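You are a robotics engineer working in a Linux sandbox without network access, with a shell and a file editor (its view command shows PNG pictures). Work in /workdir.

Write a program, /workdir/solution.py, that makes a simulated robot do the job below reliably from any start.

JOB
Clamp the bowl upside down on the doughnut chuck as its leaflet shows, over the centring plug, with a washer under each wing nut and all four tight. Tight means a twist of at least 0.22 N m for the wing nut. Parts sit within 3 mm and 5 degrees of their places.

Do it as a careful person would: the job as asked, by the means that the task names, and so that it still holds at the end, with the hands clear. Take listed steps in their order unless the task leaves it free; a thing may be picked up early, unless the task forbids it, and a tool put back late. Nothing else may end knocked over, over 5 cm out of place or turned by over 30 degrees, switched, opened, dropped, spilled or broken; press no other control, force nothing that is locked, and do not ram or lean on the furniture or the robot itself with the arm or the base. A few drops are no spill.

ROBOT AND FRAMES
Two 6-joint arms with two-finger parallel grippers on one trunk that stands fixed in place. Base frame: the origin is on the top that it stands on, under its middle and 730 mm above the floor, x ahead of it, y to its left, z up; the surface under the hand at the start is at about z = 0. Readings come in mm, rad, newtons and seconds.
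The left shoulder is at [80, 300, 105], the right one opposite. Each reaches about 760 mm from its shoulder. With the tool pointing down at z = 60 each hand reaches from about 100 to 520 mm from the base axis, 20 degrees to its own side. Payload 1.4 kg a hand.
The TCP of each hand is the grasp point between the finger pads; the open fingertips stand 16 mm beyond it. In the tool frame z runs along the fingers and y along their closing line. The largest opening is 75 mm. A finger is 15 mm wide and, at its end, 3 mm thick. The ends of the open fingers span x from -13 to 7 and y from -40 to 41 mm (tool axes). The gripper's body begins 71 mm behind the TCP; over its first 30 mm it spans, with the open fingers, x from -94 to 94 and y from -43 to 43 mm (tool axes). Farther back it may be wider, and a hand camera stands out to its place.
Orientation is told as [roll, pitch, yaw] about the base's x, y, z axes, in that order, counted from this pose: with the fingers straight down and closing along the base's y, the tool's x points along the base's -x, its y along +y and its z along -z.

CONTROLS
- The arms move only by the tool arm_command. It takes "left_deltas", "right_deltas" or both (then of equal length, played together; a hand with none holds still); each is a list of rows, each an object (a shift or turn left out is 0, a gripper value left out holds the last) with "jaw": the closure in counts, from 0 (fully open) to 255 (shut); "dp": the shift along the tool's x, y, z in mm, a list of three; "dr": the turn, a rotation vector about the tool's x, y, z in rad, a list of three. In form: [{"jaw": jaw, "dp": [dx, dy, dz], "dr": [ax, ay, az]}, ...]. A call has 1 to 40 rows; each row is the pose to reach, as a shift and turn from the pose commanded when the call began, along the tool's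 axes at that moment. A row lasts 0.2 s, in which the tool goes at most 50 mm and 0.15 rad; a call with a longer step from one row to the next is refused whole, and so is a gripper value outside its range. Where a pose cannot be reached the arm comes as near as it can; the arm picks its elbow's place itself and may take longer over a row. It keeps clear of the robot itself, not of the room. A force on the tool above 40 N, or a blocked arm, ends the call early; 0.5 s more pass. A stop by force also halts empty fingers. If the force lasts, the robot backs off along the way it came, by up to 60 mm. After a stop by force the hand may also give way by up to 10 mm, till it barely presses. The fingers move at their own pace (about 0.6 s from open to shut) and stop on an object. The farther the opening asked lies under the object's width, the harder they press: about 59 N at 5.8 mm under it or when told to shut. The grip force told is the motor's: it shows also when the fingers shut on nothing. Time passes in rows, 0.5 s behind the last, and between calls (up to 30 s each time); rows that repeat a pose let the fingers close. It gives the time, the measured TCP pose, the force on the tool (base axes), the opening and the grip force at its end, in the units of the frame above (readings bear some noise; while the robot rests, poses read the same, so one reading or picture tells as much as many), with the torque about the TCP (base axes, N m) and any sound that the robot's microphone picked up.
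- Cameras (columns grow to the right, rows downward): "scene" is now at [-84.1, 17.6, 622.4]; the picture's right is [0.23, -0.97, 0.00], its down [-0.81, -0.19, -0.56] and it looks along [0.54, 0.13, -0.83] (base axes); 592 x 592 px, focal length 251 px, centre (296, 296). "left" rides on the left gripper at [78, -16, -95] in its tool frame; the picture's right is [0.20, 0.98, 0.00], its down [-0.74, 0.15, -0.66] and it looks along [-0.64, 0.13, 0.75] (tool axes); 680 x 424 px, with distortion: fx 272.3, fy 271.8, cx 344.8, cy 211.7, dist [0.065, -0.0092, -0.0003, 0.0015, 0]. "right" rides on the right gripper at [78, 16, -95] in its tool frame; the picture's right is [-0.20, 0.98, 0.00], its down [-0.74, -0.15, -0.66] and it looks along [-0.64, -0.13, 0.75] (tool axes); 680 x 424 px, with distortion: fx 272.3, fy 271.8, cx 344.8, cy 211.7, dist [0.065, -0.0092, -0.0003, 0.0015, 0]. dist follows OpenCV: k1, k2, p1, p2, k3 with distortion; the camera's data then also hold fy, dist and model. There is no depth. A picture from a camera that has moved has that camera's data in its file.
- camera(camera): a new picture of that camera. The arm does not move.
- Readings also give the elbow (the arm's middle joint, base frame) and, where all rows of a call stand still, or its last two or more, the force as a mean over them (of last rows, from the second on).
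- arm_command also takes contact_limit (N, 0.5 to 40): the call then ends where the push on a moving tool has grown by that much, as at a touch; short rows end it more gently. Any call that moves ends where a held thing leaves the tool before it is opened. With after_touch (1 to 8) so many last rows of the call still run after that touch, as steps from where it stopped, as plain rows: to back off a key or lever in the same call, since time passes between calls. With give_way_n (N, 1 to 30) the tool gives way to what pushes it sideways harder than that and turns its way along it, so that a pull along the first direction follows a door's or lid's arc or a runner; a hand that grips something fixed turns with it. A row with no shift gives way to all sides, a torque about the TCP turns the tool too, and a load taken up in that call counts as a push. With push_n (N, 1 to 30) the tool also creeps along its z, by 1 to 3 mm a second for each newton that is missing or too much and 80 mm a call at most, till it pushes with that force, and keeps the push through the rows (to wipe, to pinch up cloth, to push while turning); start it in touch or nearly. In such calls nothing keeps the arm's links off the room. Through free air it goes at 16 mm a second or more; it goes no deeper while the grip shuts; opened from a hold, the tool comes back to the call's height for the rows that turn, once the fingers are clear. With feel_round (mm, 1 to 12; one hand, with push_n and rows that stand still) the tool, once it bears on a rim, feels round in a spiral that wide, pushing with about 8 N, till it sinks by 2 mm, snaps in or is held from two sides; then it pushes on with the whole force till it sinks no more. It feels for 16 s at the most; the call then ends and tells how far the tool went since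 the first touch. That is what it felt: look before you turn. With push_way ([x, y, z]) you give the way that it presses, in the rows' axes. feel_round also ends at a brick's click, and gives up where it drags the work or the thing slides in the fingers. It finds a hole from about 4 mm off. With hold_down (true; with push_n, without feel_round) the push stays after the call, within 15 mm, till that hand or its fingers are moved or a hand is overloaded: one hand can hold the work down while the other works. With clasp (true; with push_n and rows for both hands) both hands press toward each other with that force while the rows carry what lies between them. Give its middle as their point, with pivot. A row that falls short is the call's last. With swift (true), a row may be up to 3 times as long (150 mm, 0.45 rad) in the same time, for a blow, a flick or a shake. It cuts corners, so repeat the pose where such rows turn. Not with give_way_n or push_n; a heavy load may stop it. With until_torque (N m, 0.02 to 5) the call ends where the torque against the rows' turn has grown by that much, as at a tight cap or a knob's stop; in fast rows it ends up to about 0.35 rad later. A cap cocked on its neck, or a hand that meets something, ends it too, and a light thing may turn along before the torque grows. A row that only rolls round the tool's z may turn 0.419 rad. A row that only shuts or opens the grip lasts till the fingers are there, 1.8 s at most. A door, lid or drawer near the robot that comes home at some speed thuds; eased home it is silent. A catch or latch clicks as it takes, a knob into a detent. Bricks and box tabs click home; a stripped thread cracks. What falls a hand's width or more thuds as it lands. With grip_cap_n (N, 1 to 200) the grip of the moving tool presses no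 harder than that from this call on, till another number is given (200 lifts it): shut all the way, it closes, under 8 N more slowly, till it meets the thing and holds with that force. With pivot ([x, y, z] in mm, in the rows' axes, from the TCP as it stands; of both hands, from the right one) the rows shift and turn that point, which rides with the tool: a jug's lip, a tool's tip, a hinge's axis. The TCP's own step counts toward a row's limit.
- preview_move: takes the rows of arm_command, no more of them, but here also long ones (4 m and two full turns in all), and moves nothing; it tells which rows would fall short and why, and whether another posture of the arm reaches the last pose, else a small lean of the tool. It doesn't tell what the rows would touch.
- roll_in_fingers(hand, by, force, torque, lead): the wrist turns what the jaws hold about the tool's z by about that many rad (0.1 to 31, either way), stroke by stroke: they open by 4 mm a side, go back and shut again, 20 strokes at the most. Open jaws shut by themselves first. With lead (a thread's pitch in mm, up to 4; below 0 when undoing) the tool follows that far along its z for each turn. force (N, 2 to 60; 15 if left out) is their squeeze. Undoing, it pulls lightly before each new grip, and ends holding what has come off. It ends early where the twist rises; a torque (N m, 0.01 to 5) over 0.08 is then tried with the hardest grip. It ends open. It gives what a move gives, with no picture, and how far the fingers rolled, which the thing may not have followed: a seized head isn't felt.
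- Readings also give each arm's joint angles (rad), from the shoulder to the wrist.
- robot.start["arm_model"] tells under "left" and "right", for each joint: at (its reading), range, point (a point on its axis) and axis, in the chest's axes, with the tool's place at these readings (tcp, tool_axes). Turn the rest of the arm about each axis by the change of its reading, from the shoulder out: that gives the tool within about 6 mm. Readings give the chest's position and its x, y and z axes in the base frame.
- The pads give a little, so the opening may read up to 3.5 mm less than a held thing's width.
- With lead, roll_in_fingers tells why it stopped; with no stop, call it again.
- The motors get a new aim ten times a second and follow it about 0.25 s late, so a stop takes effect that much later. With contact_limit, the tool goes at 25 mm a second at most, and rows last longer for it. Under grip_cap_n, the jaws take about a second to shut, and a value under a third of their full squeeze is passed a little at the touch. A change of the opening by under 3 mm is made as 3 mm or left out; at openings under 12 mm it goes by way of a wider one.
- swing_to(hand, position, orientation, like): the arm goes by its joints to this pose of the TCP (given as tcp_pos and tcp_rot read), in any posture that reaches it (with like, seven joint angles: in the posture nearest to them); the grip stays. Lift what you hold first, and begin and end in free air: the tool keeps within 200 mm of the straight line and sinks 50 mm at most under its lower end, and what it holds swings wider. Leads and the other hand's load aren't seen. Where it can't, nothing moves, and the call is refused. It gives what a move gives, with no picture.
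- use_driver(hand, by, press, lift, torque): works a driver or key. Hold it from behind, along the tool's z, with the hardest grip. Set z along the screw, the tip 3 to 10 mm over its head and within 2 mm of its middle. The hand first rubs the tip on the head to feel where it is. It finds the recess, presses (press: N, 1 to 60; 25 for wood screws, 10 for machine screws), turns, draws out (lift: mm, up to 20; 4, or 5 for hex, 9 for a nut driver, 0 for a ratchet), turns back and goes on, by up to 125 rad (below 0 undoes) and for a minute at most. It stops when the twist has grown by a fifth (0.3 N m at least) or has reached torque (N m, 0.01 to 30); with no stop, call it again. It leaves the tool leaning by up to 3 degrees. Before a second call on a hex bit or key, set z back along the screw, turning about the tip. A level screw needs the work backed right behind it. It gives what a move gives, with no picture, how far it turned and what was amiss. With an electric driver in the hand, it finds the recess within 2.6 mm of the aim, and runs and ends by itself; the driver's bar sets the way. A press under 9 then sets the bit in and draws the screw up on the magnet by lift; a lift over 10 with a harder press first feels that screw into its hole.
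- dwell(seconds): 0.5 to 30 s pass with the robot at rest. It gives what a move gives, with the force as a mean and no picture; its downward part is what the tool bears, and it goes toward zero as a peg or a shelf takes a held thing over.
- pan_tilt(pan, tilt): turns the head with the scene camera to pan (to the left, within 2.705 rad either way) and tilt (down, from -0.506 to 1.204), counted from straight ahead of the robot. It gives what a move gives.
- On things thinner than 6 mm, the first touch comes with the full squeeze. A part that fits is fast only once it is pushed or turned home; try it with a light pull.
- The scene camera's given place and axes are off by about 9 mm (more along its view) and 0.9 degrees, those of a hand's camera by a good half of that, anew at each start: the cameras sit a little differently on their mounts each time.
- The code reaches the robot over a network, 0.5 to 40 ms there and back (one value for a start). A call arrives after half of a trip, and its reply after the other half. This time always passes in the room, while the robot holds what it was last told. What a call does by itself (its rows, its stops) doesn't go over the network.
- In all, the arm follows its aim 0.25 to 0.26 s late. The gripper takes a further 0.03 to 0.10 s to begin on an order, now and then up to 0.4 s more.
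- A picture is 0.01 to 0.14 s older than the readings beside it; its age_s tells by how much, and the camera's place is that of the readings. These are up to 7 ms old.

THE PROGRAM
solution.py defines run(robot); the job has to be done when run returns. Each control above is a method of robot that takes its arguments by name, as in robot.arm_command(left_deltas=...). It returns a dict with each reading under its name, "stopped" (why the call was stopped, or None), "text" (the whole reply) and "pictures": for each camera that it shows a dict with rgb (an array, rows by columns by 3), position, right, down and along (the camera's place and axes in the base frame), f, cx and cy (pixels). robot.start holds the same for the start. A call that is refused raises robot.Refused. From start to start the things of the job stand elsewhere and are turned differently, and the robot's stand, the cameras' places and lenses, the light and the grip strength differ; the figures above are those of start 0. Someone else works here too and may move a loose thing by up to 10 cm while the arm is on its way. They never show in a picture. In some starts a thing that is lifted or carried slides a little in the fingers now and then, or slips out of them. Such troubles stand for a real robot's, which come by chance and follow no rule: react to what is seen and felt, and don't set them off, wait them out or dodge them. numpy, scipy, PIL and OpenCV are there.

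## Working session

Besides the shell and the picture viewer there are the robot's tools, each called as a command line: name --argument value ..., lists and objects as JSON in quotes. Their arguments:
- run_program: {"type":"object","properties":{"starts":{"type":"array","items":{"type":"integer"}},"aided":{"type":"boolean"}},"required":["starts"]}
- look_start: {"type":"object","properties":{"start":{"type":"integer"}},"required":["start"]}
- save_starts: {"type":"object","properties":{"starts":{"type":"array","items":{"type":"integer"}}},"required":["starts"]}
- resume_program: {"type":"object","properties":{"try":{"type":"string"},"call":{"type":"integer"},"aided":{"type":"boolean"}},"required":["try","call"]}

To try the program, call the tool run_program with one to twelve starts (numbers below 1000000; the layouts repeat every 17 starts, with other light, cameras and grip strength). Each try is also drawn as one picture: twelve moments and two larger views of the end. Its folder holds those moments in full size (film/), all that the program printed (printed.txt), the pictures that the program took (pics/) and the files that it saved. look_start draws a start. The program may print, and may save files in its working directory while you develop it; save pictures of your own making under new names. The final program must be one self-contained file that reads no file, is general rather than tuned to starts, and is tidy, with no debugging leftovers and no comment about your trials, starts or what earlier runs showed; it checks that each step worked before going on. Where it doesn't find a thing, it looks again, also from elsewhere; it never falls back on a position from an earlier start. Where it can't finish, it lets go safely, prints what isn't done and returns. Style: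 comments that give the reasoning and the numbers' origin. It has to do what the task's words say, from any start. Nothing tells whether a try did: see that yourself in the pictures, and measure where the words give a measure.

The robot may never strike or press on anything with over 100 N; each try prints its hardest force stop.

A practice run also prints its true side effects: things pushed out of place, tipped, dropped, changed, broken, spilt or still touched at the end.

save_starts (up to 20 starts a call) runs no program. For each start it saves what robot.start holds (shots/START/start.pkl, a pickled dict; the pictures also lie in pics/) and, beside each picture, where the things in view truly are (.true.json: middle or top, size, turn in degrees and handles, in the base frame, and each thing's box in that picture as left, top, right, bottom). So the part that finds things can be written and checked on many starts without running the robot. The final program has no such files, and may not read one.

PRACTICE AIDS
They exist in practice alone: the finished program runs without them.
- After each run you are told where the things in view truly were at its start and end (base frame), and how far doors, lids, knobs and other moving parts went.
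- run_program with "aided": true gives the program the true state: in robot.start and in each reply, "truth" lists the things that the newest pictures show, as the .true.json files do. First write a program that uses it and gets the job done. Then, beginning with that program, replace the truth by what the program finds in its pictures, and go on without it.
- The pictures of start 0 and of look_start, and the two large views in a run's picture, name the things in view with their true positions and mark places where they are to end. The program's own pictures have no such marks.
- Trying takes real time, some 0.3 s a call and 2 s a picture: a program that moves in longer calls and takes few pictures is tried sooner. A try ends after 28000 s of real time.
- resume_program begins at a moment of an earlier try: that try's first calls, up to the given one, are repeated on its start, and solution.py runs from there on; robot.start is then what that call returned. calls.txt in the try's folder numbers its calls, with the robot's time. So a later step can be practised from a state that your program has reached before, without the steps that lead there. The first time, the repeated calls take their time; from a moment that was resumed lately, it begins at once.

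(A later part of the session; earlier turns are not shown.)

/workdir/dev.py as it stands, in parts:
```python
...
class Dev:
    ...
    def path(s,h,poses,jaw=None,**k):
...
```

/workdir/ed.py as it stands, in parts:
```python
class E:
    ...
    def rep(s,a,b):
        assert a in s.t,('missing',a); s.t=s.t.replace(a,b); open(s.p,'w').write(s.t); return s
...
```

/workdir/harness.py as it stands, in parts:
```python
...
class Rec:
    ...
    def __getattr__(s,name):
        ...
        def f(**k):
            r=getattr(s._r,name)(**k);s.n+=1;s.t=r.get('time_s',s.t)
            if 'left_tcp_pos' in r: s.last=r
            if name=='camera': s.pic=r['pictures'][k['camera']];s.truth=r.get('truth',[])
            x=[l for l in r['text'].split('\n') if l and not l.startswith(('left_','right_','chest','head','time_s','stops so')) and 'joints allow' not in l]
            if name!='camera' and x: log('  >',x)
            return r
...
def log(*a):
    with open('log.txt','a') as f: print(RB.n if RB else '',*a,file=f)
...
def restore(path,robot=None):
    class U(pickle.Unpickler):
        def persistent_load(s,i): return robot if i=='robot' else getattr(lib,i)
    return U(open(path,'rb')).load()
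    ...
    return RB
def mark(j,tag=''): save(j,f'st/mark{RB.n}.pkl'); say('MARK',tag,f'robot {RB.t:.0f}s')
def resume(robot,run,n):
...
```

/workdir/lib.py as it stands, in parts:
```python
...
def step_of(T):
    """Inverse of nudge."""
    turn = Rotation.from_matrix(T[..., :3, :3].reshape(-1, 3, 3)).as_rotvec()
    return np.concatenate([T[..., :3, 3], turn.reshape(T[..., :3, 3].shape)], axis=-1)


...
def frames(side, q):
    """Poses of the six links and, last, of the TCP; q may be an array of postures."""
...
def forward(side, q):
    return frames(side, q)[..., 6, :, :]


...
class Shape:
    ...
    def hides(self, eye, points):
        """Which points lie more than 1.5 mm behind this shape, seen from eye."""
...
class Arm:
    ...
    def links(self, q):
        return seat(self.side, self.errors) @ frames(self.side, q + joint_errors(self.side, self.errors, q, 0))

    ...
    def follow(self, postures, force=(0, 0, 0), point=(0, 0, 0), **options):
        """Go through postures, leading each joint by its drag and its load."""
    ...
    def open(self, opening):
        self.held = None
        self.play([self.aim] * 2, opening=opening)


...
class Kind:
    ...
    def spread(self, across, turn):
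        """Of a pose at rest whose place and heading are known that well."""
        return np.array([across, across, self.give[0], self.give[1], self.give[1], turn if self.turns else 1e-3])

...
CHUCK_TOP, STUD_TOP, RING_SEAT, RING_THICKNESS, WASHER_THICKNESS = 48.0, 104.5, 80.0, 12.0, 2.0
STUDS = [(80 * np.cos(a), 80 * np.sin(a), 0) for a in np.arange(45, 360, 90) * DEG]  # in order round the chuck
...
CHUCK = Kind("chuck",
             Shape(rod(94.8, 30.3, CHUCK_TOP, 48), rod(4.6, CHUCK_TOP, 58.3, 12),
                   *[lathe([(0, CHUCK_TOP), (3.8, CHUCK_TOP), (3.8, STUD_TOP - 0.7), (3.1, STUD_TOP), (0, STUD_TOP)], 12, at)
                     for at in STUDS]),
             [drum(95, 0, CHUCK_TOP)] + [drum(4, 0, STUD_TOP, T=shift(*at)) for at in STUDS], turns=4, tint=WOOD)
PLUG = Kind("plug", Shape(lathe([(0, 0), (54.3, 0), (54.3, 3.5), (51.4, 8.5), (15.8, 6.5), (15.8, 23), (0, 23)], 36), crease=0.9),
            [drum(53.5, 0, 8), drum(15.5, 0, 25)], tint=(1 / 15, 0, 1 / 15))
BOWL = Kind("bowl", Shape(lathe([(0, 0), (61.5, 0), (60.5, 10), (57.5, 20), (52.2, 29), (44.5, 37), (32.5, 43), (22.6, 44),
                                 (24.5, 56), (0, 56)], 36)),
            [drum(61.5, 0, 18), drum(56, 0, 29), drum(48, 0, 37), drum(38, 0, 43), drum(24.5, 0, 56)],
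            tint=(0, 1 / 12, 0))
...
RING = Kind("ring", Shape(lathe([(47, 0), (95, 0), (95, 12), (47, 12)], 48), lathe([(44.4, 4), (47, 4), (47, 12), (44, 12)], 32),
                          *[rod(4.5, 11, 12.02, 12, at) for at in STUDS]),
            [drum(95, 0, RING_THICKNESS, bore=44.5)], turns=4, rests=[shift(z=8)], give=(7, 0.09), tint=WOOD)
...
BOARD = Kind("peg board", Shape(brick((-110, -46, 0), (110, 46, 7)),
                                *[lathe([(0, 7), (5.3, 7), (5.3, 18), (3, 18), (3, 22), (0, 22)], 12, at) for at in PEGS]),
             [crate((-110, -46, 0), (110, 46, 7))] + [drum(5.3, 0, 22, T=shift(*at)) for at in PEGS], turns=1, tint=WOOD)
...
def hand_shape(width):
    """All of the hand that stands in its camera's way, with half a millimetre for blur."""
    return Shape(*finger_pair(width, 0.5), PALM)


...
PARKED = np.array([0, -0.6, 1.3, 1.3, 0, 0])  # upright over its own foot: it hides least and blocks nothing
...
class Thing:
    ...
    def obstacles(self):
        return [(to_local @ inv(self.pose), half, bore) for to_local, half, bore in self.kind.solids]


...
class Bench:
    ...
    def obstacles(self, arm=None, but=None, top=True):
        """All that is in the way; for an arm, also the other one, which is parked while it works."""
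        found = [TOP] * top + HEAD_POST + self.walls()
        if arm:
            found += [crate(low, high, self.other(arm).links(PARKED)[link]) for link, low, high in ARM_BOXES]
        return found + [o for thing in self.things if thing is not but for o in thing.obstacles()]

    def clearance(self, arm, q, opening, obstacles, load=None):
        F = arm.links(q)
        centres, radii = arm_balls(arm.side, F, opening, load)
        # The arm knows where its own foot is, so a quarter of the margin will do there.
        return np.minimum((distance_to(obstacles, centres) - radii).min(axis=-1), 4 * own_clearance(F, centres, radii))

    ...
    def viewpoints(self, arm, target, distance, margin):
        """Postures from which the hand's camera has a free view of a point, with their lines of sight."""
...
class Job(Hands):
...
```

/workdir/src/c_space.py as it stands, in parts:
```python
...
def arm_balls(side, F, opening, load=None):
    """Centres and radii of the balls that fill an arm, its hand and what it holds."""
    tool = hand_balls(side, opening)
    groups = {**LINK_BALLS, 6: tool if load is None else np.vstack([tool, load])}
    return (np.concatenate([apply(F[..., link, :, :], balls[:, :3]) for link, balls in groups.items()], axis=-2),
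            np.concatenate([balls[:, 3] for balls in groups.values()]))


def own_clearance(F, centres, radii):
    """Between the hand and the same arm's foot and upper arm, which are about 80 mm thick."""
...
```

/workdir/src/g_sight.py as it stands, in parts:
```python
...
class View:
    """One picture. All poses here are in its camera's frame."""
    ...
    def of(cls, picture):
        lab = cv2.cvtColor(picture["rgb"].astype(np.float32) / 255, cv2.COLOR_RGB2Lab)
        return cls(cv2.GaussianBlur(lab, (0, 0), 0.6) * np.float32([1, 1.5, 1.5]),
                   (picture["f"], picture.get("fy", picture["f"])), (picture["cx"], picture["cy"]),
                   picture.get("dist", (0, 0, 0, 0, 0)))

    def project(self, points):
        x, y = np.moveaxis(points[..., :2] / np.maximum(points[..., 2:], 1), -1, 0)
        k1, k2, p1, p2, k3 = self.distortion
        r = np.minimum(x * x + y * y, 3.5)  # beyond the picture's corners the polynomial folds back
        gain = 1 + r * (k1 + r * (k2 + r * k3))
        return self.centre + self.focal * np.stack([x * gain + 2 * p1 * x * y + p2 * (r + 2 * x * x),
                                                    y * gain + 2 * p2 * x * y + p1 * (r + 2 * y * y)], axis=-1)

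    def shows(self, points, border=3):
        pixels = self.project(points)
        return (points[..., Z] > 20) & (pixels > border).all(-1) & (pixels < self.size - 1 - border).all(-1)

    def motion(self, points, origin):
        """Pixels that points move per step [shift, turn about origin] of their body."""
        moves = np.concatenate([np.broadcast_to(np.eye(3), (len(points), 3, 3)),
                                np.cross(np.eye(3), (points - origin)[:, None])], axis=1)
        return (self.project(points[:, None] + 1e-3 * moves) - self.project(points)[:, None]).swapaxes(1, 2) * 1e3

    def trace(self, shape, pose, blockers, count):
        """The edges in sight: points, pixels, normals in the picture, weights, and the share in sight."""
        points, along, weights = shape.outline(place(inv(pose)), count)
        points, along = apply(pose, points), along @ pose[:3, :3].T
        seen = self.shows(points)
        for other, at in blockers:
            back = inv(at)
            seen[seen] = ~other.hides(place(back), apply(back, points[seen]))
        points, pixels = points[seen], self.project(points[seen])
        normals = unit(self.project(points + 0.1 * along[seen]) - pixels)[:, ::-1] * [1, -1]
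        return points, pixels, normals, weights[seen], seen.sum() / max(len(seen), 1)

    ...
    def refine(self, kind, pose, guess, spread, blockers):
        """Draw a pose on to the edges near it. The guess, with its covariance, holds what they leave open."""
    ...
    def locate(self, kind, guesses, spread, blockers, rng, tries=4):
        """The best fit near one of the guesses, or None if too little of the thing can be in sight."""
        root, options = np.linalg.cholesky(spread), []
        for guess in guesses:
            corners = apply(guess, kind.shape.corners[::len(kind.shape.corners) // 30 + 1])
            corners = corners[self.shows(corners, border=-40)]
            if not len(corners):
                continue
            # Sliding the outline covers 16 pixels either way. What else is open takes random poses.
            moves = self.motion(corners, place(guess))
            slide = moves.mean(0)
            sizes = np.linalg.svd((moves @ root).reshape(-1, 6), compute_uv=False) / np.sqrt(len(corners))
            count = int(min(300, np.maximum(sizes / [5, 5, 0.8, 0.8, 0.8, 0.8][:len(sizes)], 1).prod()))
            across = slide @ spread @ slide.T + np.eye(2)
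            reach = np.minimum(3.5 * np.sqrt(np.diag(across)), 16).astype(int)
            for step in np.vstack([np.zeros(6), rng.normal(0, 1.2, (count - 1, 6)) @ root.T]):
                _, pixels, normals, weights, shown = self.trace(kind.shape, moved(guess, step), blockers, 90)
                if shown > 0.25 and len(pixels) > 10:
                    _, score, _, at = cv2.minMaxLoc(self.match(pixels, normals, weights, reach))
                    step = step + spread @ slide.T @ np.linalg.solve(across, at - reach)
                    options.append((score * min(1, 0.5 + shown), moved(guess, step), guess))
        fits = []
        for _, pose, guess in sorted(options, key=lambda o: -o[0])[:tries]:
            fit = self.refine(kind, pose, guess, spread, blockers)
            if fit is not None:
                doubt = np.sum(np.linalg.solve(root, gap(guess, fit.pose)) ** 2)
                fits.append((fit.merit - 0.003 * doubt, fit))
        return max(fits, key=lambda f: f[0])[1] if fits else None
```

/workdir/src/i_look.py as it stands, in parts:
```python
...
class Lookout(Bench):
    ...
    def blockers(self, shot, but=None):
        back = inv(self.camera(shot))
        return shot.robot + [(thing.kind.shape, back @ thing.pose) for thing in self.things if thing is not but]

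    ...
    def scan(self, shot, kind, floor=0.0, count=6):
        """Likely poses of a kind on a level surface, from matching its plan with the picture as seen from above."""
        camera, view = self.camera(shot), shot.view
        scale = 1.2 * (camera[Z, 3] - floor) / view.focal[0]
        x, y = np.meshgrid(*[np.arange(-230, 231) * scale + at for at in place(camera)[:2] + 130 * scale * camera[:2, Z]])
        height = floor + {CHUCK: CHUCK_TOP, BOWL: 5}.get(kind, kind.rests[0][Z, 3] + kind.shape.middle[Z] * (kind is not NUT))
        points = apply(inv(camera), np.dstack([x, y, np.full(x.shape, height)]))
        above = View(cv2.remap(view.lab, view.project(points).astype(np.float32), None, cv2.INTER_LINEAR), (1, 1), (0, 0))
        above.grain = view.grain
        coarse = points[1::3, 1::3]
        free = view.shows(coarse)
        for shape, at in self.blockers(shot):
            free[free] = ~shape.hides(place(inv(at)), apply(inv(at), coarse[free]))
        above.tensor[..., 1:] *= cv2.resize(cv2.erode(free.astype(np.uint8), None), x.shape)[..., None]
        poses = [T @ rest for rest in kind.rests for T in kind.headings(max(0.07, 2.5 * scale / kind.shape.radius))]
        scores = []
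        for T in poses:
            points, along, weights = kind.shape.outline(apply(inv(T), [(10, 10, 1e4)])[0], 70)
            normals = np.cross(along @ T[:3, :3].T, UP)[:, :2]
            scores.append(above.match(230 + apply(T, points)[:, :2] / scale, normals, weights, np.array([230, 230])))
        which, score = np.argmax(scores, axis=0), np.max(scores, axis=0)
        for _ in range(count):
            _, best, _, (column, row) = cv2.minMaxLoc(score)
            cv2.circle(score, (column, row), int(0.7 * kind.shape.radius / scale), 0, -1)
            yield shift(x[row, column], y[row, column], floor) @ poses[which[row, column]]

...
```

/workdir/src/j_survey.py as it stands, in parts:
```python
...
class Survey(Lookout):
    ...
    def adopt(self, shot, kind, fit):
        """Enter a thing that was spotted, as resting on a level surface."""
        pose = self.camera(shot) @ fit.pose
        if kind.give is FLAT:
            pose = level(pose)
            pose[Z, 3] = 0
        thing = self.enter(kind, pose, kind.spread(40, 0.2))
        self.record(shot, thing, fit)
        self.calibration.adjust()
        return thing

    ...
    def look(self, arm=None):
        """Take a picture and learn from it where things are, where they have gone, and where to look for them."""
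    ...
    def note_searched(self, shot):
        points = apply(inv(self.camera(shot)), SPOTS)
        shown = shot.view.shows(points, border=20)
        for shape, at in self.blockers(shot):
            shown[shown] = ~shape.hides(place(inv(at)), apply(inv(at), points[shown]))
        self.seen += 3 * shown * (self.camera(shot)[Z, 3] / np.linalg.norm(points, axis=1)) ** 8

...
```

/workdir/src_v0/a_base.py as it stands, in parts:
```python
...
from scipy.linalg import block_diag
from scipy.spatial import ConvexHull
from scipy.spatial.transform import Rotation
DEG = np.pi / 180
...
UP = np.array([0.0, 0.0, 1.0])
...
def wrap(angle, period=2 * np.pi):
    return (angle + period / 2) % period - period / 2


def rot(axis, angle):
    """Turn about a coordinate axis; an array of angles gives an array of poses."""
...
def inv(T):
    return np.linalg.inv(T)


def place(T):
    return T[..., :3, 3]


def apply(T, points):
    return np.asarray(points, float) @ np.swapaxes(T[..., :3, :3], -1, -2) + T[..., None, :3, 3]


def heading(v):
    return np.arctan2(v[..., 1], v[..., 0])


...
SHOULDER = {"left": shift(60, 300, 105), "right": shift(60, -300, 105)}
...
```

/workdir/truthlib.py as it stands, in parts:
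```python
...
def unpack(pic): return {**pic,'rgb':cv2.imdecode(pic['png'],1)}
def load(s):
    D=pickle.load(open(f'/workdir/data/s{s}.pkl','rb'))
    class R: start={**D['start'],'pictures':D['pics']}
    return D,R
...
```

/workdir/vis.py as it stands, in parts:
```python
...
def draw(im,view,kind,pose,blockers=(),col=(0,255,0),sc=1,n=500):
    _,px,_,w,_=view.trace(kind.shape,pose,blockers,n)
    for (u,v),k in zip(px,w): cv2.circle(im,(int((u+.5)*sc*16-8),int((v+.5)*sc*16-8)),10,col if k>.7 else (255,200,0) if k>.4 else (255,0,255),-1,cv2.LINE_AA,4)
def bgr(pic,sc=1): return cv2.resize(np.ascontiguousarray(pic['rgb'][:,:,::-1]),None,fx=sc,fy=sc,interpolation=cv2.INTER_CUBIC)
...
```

View /workdir/view/c.png

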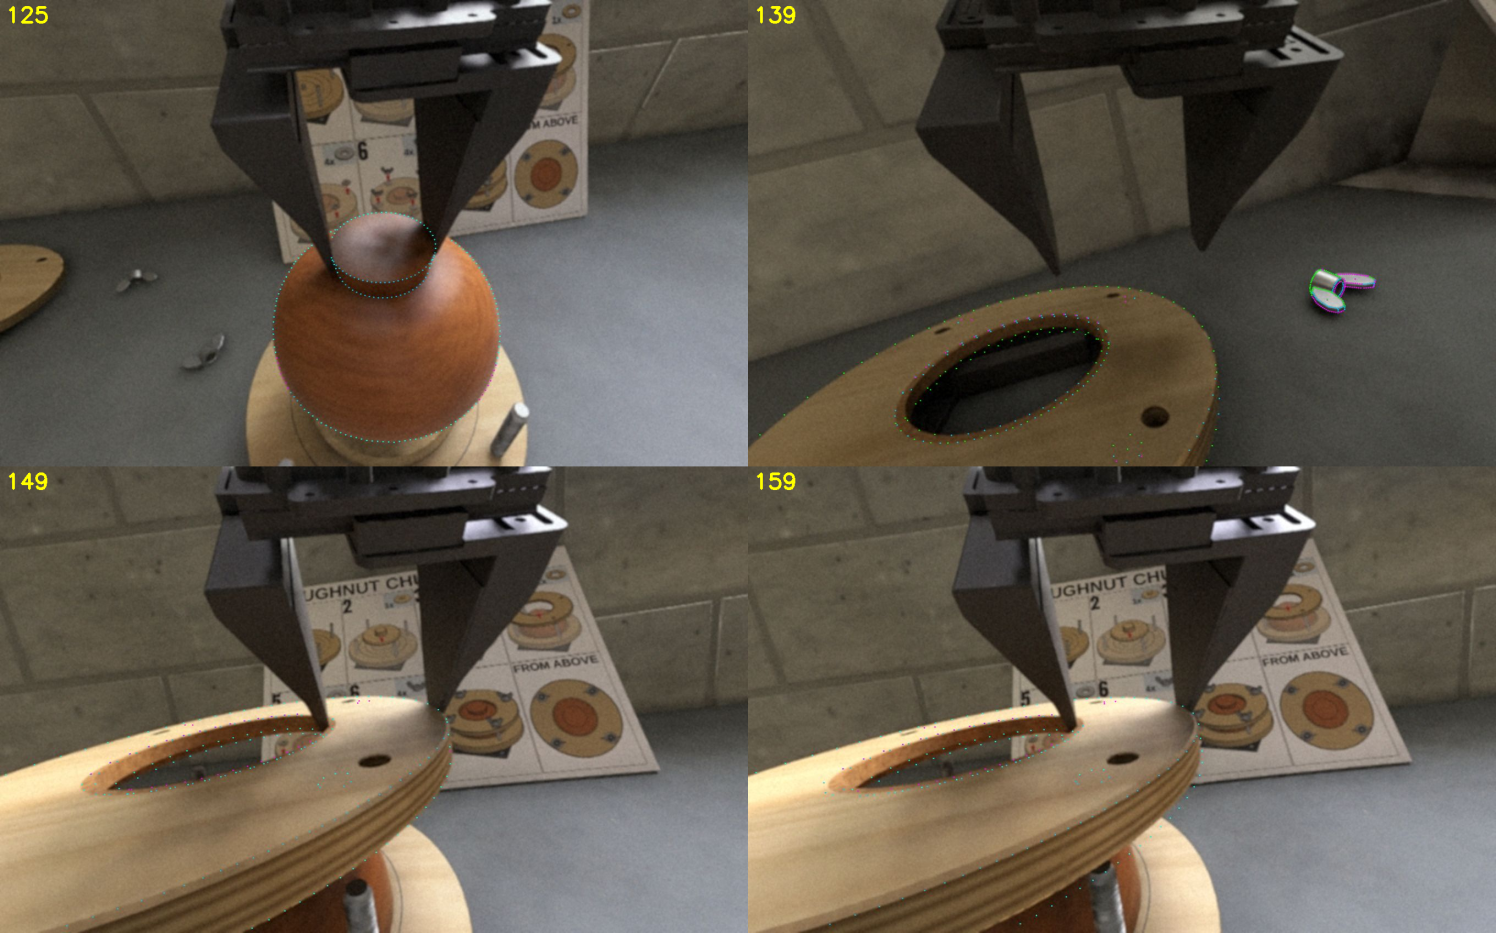

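```bash
cd /workdir && python3 - <<'EOF'
from ed import E
e=E('src/g_sight.py')
e.rep('''        return max(fits, key=lambda f: f[0])[1] if fits else None
''','''        if not fits:
            return None
        _, fit, guess = max(fits, key=lambda f: f[0])
        axis = fit.pose[:3, Z]
        if kind is RING and axis @ spread[3:, 3:] @ axis > 0.04 ** 2:
            turn = self.turn_of_holes(fit.pose, blockers)
            if turn is None:
                return fit._replace(slope=fit.slope @ block_diag(np.eye(3), np.eye(3) - np.outer(axis, axis)))
            pose = fit.pose @ rot(Z, turn)
            return self.refine(kind, pose, guess @ rot(Z, heading((inv(guess) @ pose)[:3, X])), spread, blockers)
        return fit

    def turn_of_holes(self, pose, blockers):
        """The holes are too little of the ring's outline to lead a fit, but they are dark: how far off are they?"""
        points = apply(pose @ rot(Z, np.arange(360) * DEG), [STUDS[0] + RING_THICKNESS * UP])[:, 0]
        light = cv2.remap(self.lab[..., 0], self.project(points)[None].astype(np.float32), None, cv2.INTER_LINEAR)[0]
        dark = (1 - light / (median_filter(light, 21, mode="wrap") + 1)) * self.in_sight(points, blockers)
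        dark = np.sort(uniform_filter(dark, 5, mode="wrap").reshape(4, 90), axis=0)[-2:].mean(axis=0)
        return wrap(np.argmax(dark) * DEG, np.pi / 2) if dark.max() > 0.17 else None
''').rep("0.003 * doubt, fit))","0.003 * doubt, fit, guess))")
e.rep('''        seen = self.shows(points)
        for other, at in blockers:
            back = inv(at)
            seen[seen] = ~other.hides(place(back), apply(back, points[seen]))
        points, pixels =''','''        seen = self.in_sight(points, blockers)
        points, pixels =''')
e.rep('''    def motion(self''','''    def in_sight(self, points, blockers, border=3):
        """Which points show and are not hidden by one of the blockers, each a shape and its pose."""
        seen = self.shows(points, border)
        for shape, pose in blockers:
            back = inv(pose)
            seen[seen] = ~shape.hides(place(back), apply(back, points[seen]))
        return seen

    def motion(self''')
E('src/a_base.py').rep("from scipy.spatial import ConvexHull","from scipy.ndimage import median_filter, uniform_filter\nfrom scipy.spatial import ConvexHull")
E('src/i_look.py').rep('''        coarse = points[1::3, 1::3]
        free = view.shows(coarse)
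        for shape, at in self.blockers(shot):
            free[free] = ~shape.hides(place(inv(at)), apply(inv(at), coarse[free]))
''','''        free = view.in_sight(points[1::3, 1::3], self.blockers(shot))
''').rep("max(0.07, 2.5 * scale / kind.shape.radius)","2 if kind is RING else max(0.07, 2.5 * scale / kind.shape.radius)")
E('src/j_survey.py').rep('''        shown = shot.view.shows(points, border=20)
        for shape, at in self.blockers(shot):
            shown[shown] = ~shape.hides(place(inv(at)), apply(inv(at), points[shown]))
''','''        shown = shot.view.in_sight(points, self.blockers(shot), border=20)
''').rep("kind.spread(40, 0.2))","kind.spread(40, 1.0))")
E('vis.py').rep("cv2.circle(im,(int((u+.5)*sc*16-8),int((v+.5)*sc*16-8)),10,","cv2.circle(im,(int((u+.5)*sc*16-8),int((v+.5)*sc*16-8)),18,")
E('harness.py').rep("def mark(j","""class Replay:
    \"\"\"Stands in for the robot at a stored shot.\"\"\"
    def __init__(s,run,n): s.pic,s.truth=pickle.load(open(f'/workdir/runs/{run}/st/{n:04d}.pic','rb')); s.pic=unpack(s.pic)
    def camera(s,camera): return {'pictures':{camera:s.pic}}
def at_shot(run,n):
    r=Replay(run,n); j=restore(f'/workdir/runs/{run}/st/{n:04d}.pkl',r); out=[a for a in j.arms.values() if np.abs(a.q-PARKED).max()>.1]
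    return j,(out[0] if out and r.pic['rgb'].shape[0]!=592 else None),r
def mark(j""").rep("            if name!='camera' and x: log('  >',x)","            if name!='camera' and x: log('  >',x,r.get('left_joint angles'),r.get('right_joint angles'))")
EOF
python3 build.py; cat > t18.py <<'EOF'
# ring turn from holes, in all stored views
from harness import *
for s in range(17,34):
    D,R=load(s); o=pickle.load(open(f'data/cal{s}.pkl','rb')); _,p,t=[x for x in o['things'] if x[0]=='ring'][0]; out=[]
    p=p@rot(Z,heading((inv(p)@t)[:3,0]))
    for i,l in enumerate(D['log']):
        if not any(r[0]==i and r[1]=='ring' for r in o['rec']): continue
        v=View.of(unpack(l['pic'])); C,M=o['cams'][i]; a=v.turn_of_holes(inv(C)@p,[(hand_shape(l['width']),inv(M))] if l['width'] else [])
        out.append(('S' if l['cam']=='scene' else '')+('-' if a is None else f'{a/DEG:.0f}'))
    print(s,*out)
EOF
python3 t18.py; grep -a -A3 "^11\b\| 11 " runs/022_start20/calls.txt | cut -c1-300 | head -5; cat > t16.py <<'EOF'
from harness import *
j,a,r=at_shot('022_start20',10); j.look(a); t=sorted([t for t in j.things if t.kind in (CHUCK,RING,BOARD,BOWL,PLUG)],key=lambda t:np.linalg.norm(t.middle-place(SHOULDER['left'])))[1]
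q,_=j.viewpoints(a,t.middle,(230,320),50); g=q[np.argmax(np.linalg.norm(q[:,None]-[PARKED,a.q,j.calibration.sightings[-4][0].q if 0 else a.q],axis=2).min(1))]
print(a.q,g)
for x in np.linspace(a.q,g,8):
    F=a.links(x); print(x,own_clearance(F,*arm_balls('left',F,75)),j.clearance(a,x,75,j.obstacles(a)))
EOF
python3 t16.py
```

```text
17 S-1 S-1 -1 -1 -1 -1 -1 -1 -1 -1 -1 -1
18 S0 S1 0 0 0 0 0 0 - 1 0
19 S1 S0 0 - 0 0 -1
20 S1 S1 1 0 0 -1 1 0 0
21 S0 S0 0 0 0 0
22 S0 S0 0 -1 0 0 0
23 S0 S0 0
24 S1 S1 0 1 0 1 1
25 S1 S0 0 1 0
26 S0 S0 0 0 0 0 0 0
27 S1 S1 1 0 0 0 0 0
28 S-1 S0 0 0 0
29 S0 S0 0 0 -1 1 0 1 0 1
30 S-1 S0 0 0 -1 -1 -1 -1 -1
31 S0 S0 0 0 0 0 0 -1
32 S0 S0 1 0 1 0 1 1 - - 0
33 S0 S-1 0 0 -1 -1 1
11 40.7 s arm_command
[-1.74 -1.23  2.76  1.02 -1.39  0.97] [-0.76 -0.9   2.73  0.39  0.1  -1.97]
[-1.74 -1.23  2.76  1.02 -1.39  0.97] 30.318051762820133 103.38876342773438
[-1.6  -1.18  2.76  0.93 -1.18  0.55] 30.60639873797409 107.38180541992188
[-1.46 -1.14  2.75  0.84 -0.97  0.13] 1.19419972469845 4.7767988987938
[-1.32 -1.09  2.75  0.75 -0.75 -0.29] -8.167817143835535 -32.67126857534214
[-1.18 -1.04  2.74  0.66 -0.54 -0.71] 41.00063643279941 55.86267852783203
[-1.04 -0.99  2.74  0.57 -0.33 -1.13] 65.98798537067731 51.31067699596194
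[-0.9  -0.95  2.74  0.48 -0.11 -1.55] 75.76954546215711 38.676822662353516
[-0.76 -0.9   2.73  0.39  0.1  -1.97] 85.57786082411678 77.60625457763672
```

View /workdir/runs/022_start20/film.png

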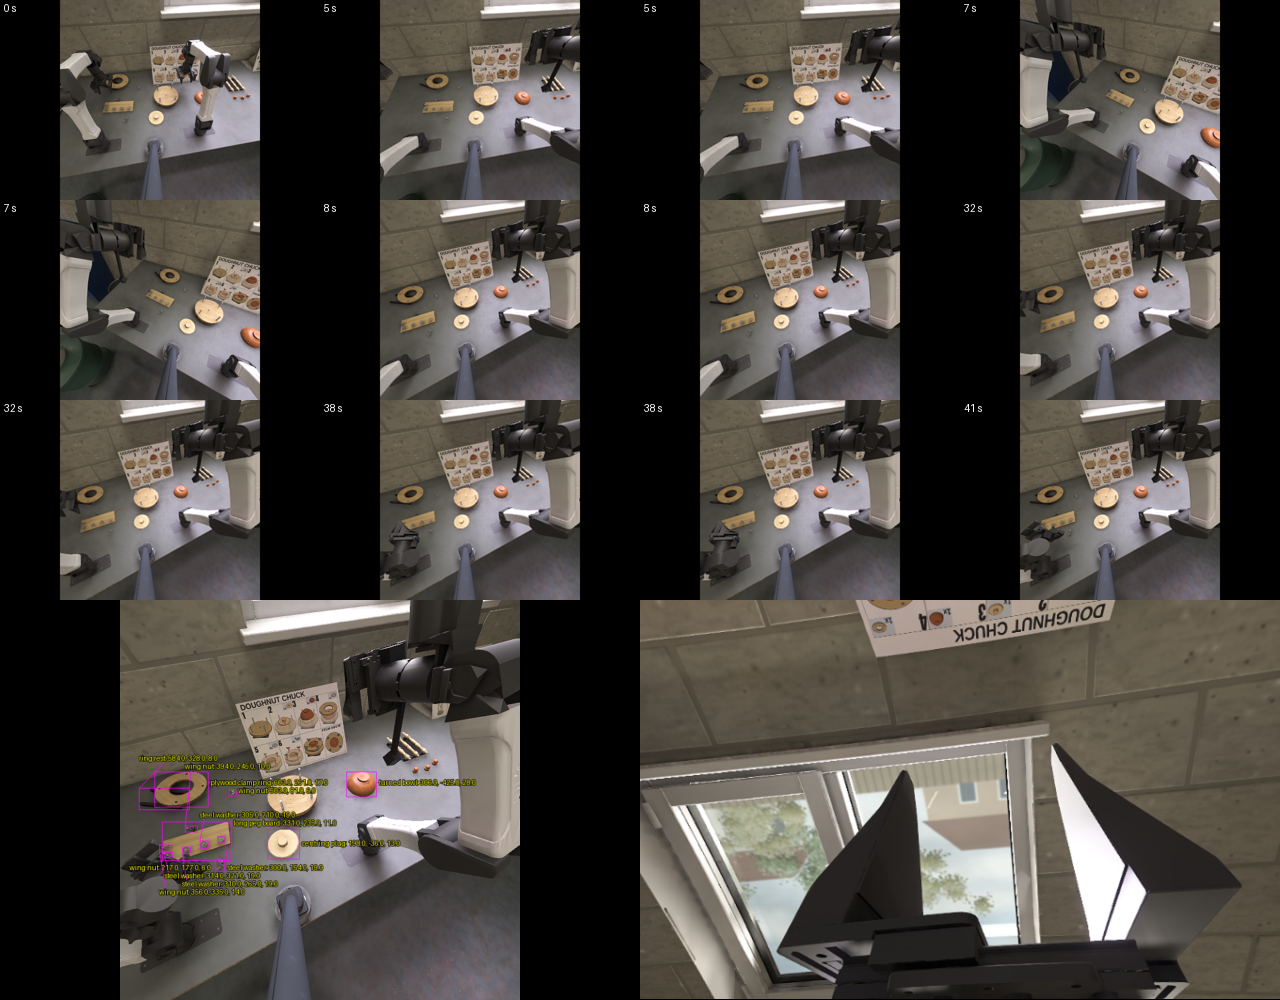

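```bash
cd /workdir && cat > solution.py <<'EOF'
import sys,re; sys.path.insert(0,'/workdir')
from harness import *
def run(robot):
    j=Job(robot); rng=np.random.default_rng(1); out=[]
    for a in j.arms.values(): a.follow([np.r_[a.q[0],PARKED[1:]],PARKED])
    for side in ('right','left'):
        a=j.arms[side]
        for i in range(110):
            while True:
                g=rng.uniform([-1.6,-1.3,1.6,-.6,-1.4,-2],[1.6,1.2,3.0,1.5,1.4,2]); F=frames(side,g); c,r=arm_balls(side,F,75)
                if (c[:,2]-r).min()>0 and own_clearance(F,c,r)<15: break
            way=np.linspace(a.aim,g,41)[1:]; steps=step_of(inv(forward(side,a.aim))@forward(side,way))
            try: t=robot.preview_move(**{side+'_deltas':[{'dp':s[:3].tolist(),'dr':s[3:].tolist()} for s in steps]})['text']
            except robot.Refused as e: t='REFUSED '+str(e)
            out.append((side,way,t))
    pickle.dump(out,open('/workdir/data/self.pkl','wb'))
EOF
```

```text
(no output)
```

run_program --starts '[22]' --aided true

```text
start 22: the program ran to its end; ended at 8 s after 222 calls; force stops 0; side effects: none; picture: runs/023_start22/film.png
truly, at the start (base frame, mm): centring plug middle [0.0, -549.0, 13.0], turned 157.0 degrees; turned bowl middle [241.0, -631.0, 28.0], turned -84.0 degrees; plywood clamp ring middle [374.0, -143.0, 6.0], turned 162.0 degrees; steel washer middle [91.0, 154.0, 19.0], turned -90.0 degrees; steel washer middle [91.0, 98.0, 19.0], turned -90.0 degrees; steel washer middle [91.0, 42.0, 19.0], turned -90.0 degrees; steel washer middle [91.0, -14.0, 19.0], turned -90.0 degrees; wing nut middle [122.0, 220.0, 6.0], turned 45.0 degrees; wing nut middle [70.0, -81.0, 6.0], turned -41.0 degrees; wing nut middle [160.0, -87.0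, 6.0], turned 170.0 degrees; wing nut middle [148.0, -214.0, 6.0], turned -180.0 degrees; ring rest middle [305.0, 100.0, 8.0], turned -90.0 degrees; chuck leaflet middle [470.0, -564.0, 133.0], turned -92.0 degrees; long peg board middle [115.0, 70.0, 11.0], turned -90.0 degrees
truly, at the end (base frame, mm): centring plug middle [0.0, -549.0, 13.0], turned 157.0 degrees; turned bowl middle [241.0, -631.0, 28.0], turned -84.0 degrees; plywood clamp ring middle [374.0, -143.0, 6.0], turned 162.0 degrees; steel washer middle [91.0, 154.0, 19.0], turned -90.0 degrees; steel washer middle [91.0, 98.0, 19.0], turned -90.0 degrees; steel washer middle [91.0, 42.0, 19.0], turned -90.0 degrees; steel washer middle [91.0, -14.0, 19.0], turned -90.0 degrees; wing nut middle [122.0, 220.0, 6.0], turned 45.0 degrees; wing nut middle [70.0, -81.0, 6.0], turned -41.0 degrees; wing nut middle [160.0, -87.0, 6.0], turned 170.0 degrees; wing nut middle [148.0, -214.0, 6.0], turned -180.0 degrees; ring rest middle [305.0, 100.0, 8.0], turned -90.0 degrees
```

```bash
cd /workdir && python3 -c "
import pickle
o=pickle.load(open('data/self.pkl','rb'))
for x in o[:4]: print(x[2][:420]);print()
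"
```

```text
right hand would fall short: row 30, 31, 32, 33, 34, 35, 36, 37, 38, 39, 40 (row 30: the arm would meet the robot's body; short by 9.0 mm and 0.035 rad; no clear posture reaches the last pose from here; it does with the tool turned by [0.157, -0.209, 0.035] rad about the base axes)

right hand would fall short: row 34, 35, 36, 37, 38, 39, 40 (row 34: the arm would meet the robot's body; short by 8.0 mm and 0.105 rad; no clear posture reaches the last pose from here)

right hand would fall short: row 36, 37, 38, 39, 40 (row 36: the arm would meet the robot's body; short by 11.0 mm and 0.035 rad; no clear posture reaches the last pose from here; it does with the tool turned by [-0.314, 0.349, -0.244] rad about the base axes)

right hand would fall short: row 38, 39, 40 (row 38: the arm would meet the robot's body; short by 7.0 mm and 0.035 rad; no clear posture reaches the last pose from here; it does with the tool turned by [-0.227, -0.122, 0.035] rad about the base axes)
```

```bash
cd /workdir; ls; wc -l src/*.py; cat build.py; cat ed.py
```

```text
__pycache__
build.py
cal.py
cal3.pkl
calall.py
data
dev.py
dm.py
ed.py
exp.py
ext.py
fitk.py
geo.py
harness.py
kin.py
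layouts.py
lib.py
lib_v0.py
mont.py
pics
runs
sfit.py
sfm.py
shapefit.py
shots
sm.py
solution.py
src
src_v0
start0
sv.py
t1.py
t10.py
t11.py
t12.py
t13.py
t14.py
t15.py
t16.py
t17.py
t18.py
t2.py
t3.py
t4.py
t5.py
t6.py
t7.py
t8.py
t9.py
truthlib.py
view
vis.py
  185 src/a_base.py
  107 src/b_shapes.py
  118 src/c_space.py
  171 src/d_arm.py
  127 src/e_parts.py
  117 src/f_bench.py
  174 src/g_sight.py
  112 src/h_calib.py
  113 src/i_look.py
  217 src/j_survey.py
  106 src/k_plan.py
  126 src/l_hands.py
   87 src/m_job.py
 1760 total
import glob,sys
src=''.join(open(f).read() for f in sorted(glob.glob('/workdir/src/*.py')))
open('/workdir/lib.py','w').write(src)
if 'final' in sys.argv: open('/workdir/solution.py','w').write(src)
class E:
    def __init__(s,p): s.p='/workdir/'+p; s.t=open(s.p).read()
    def rep(s,a,b):
        assert a in s.t,('missing',a); s.t=s.t.replace(a,b); open(s.p,'w').write(s.t); return s
    def cut(s,a,b,new):
        i=s.t.index(a); j=s.t.index(b,i) if b else len(s.t); s.t=s.t[:i]+new+s.t[j:]; open(s.p,'w').write(s.t); return s
```

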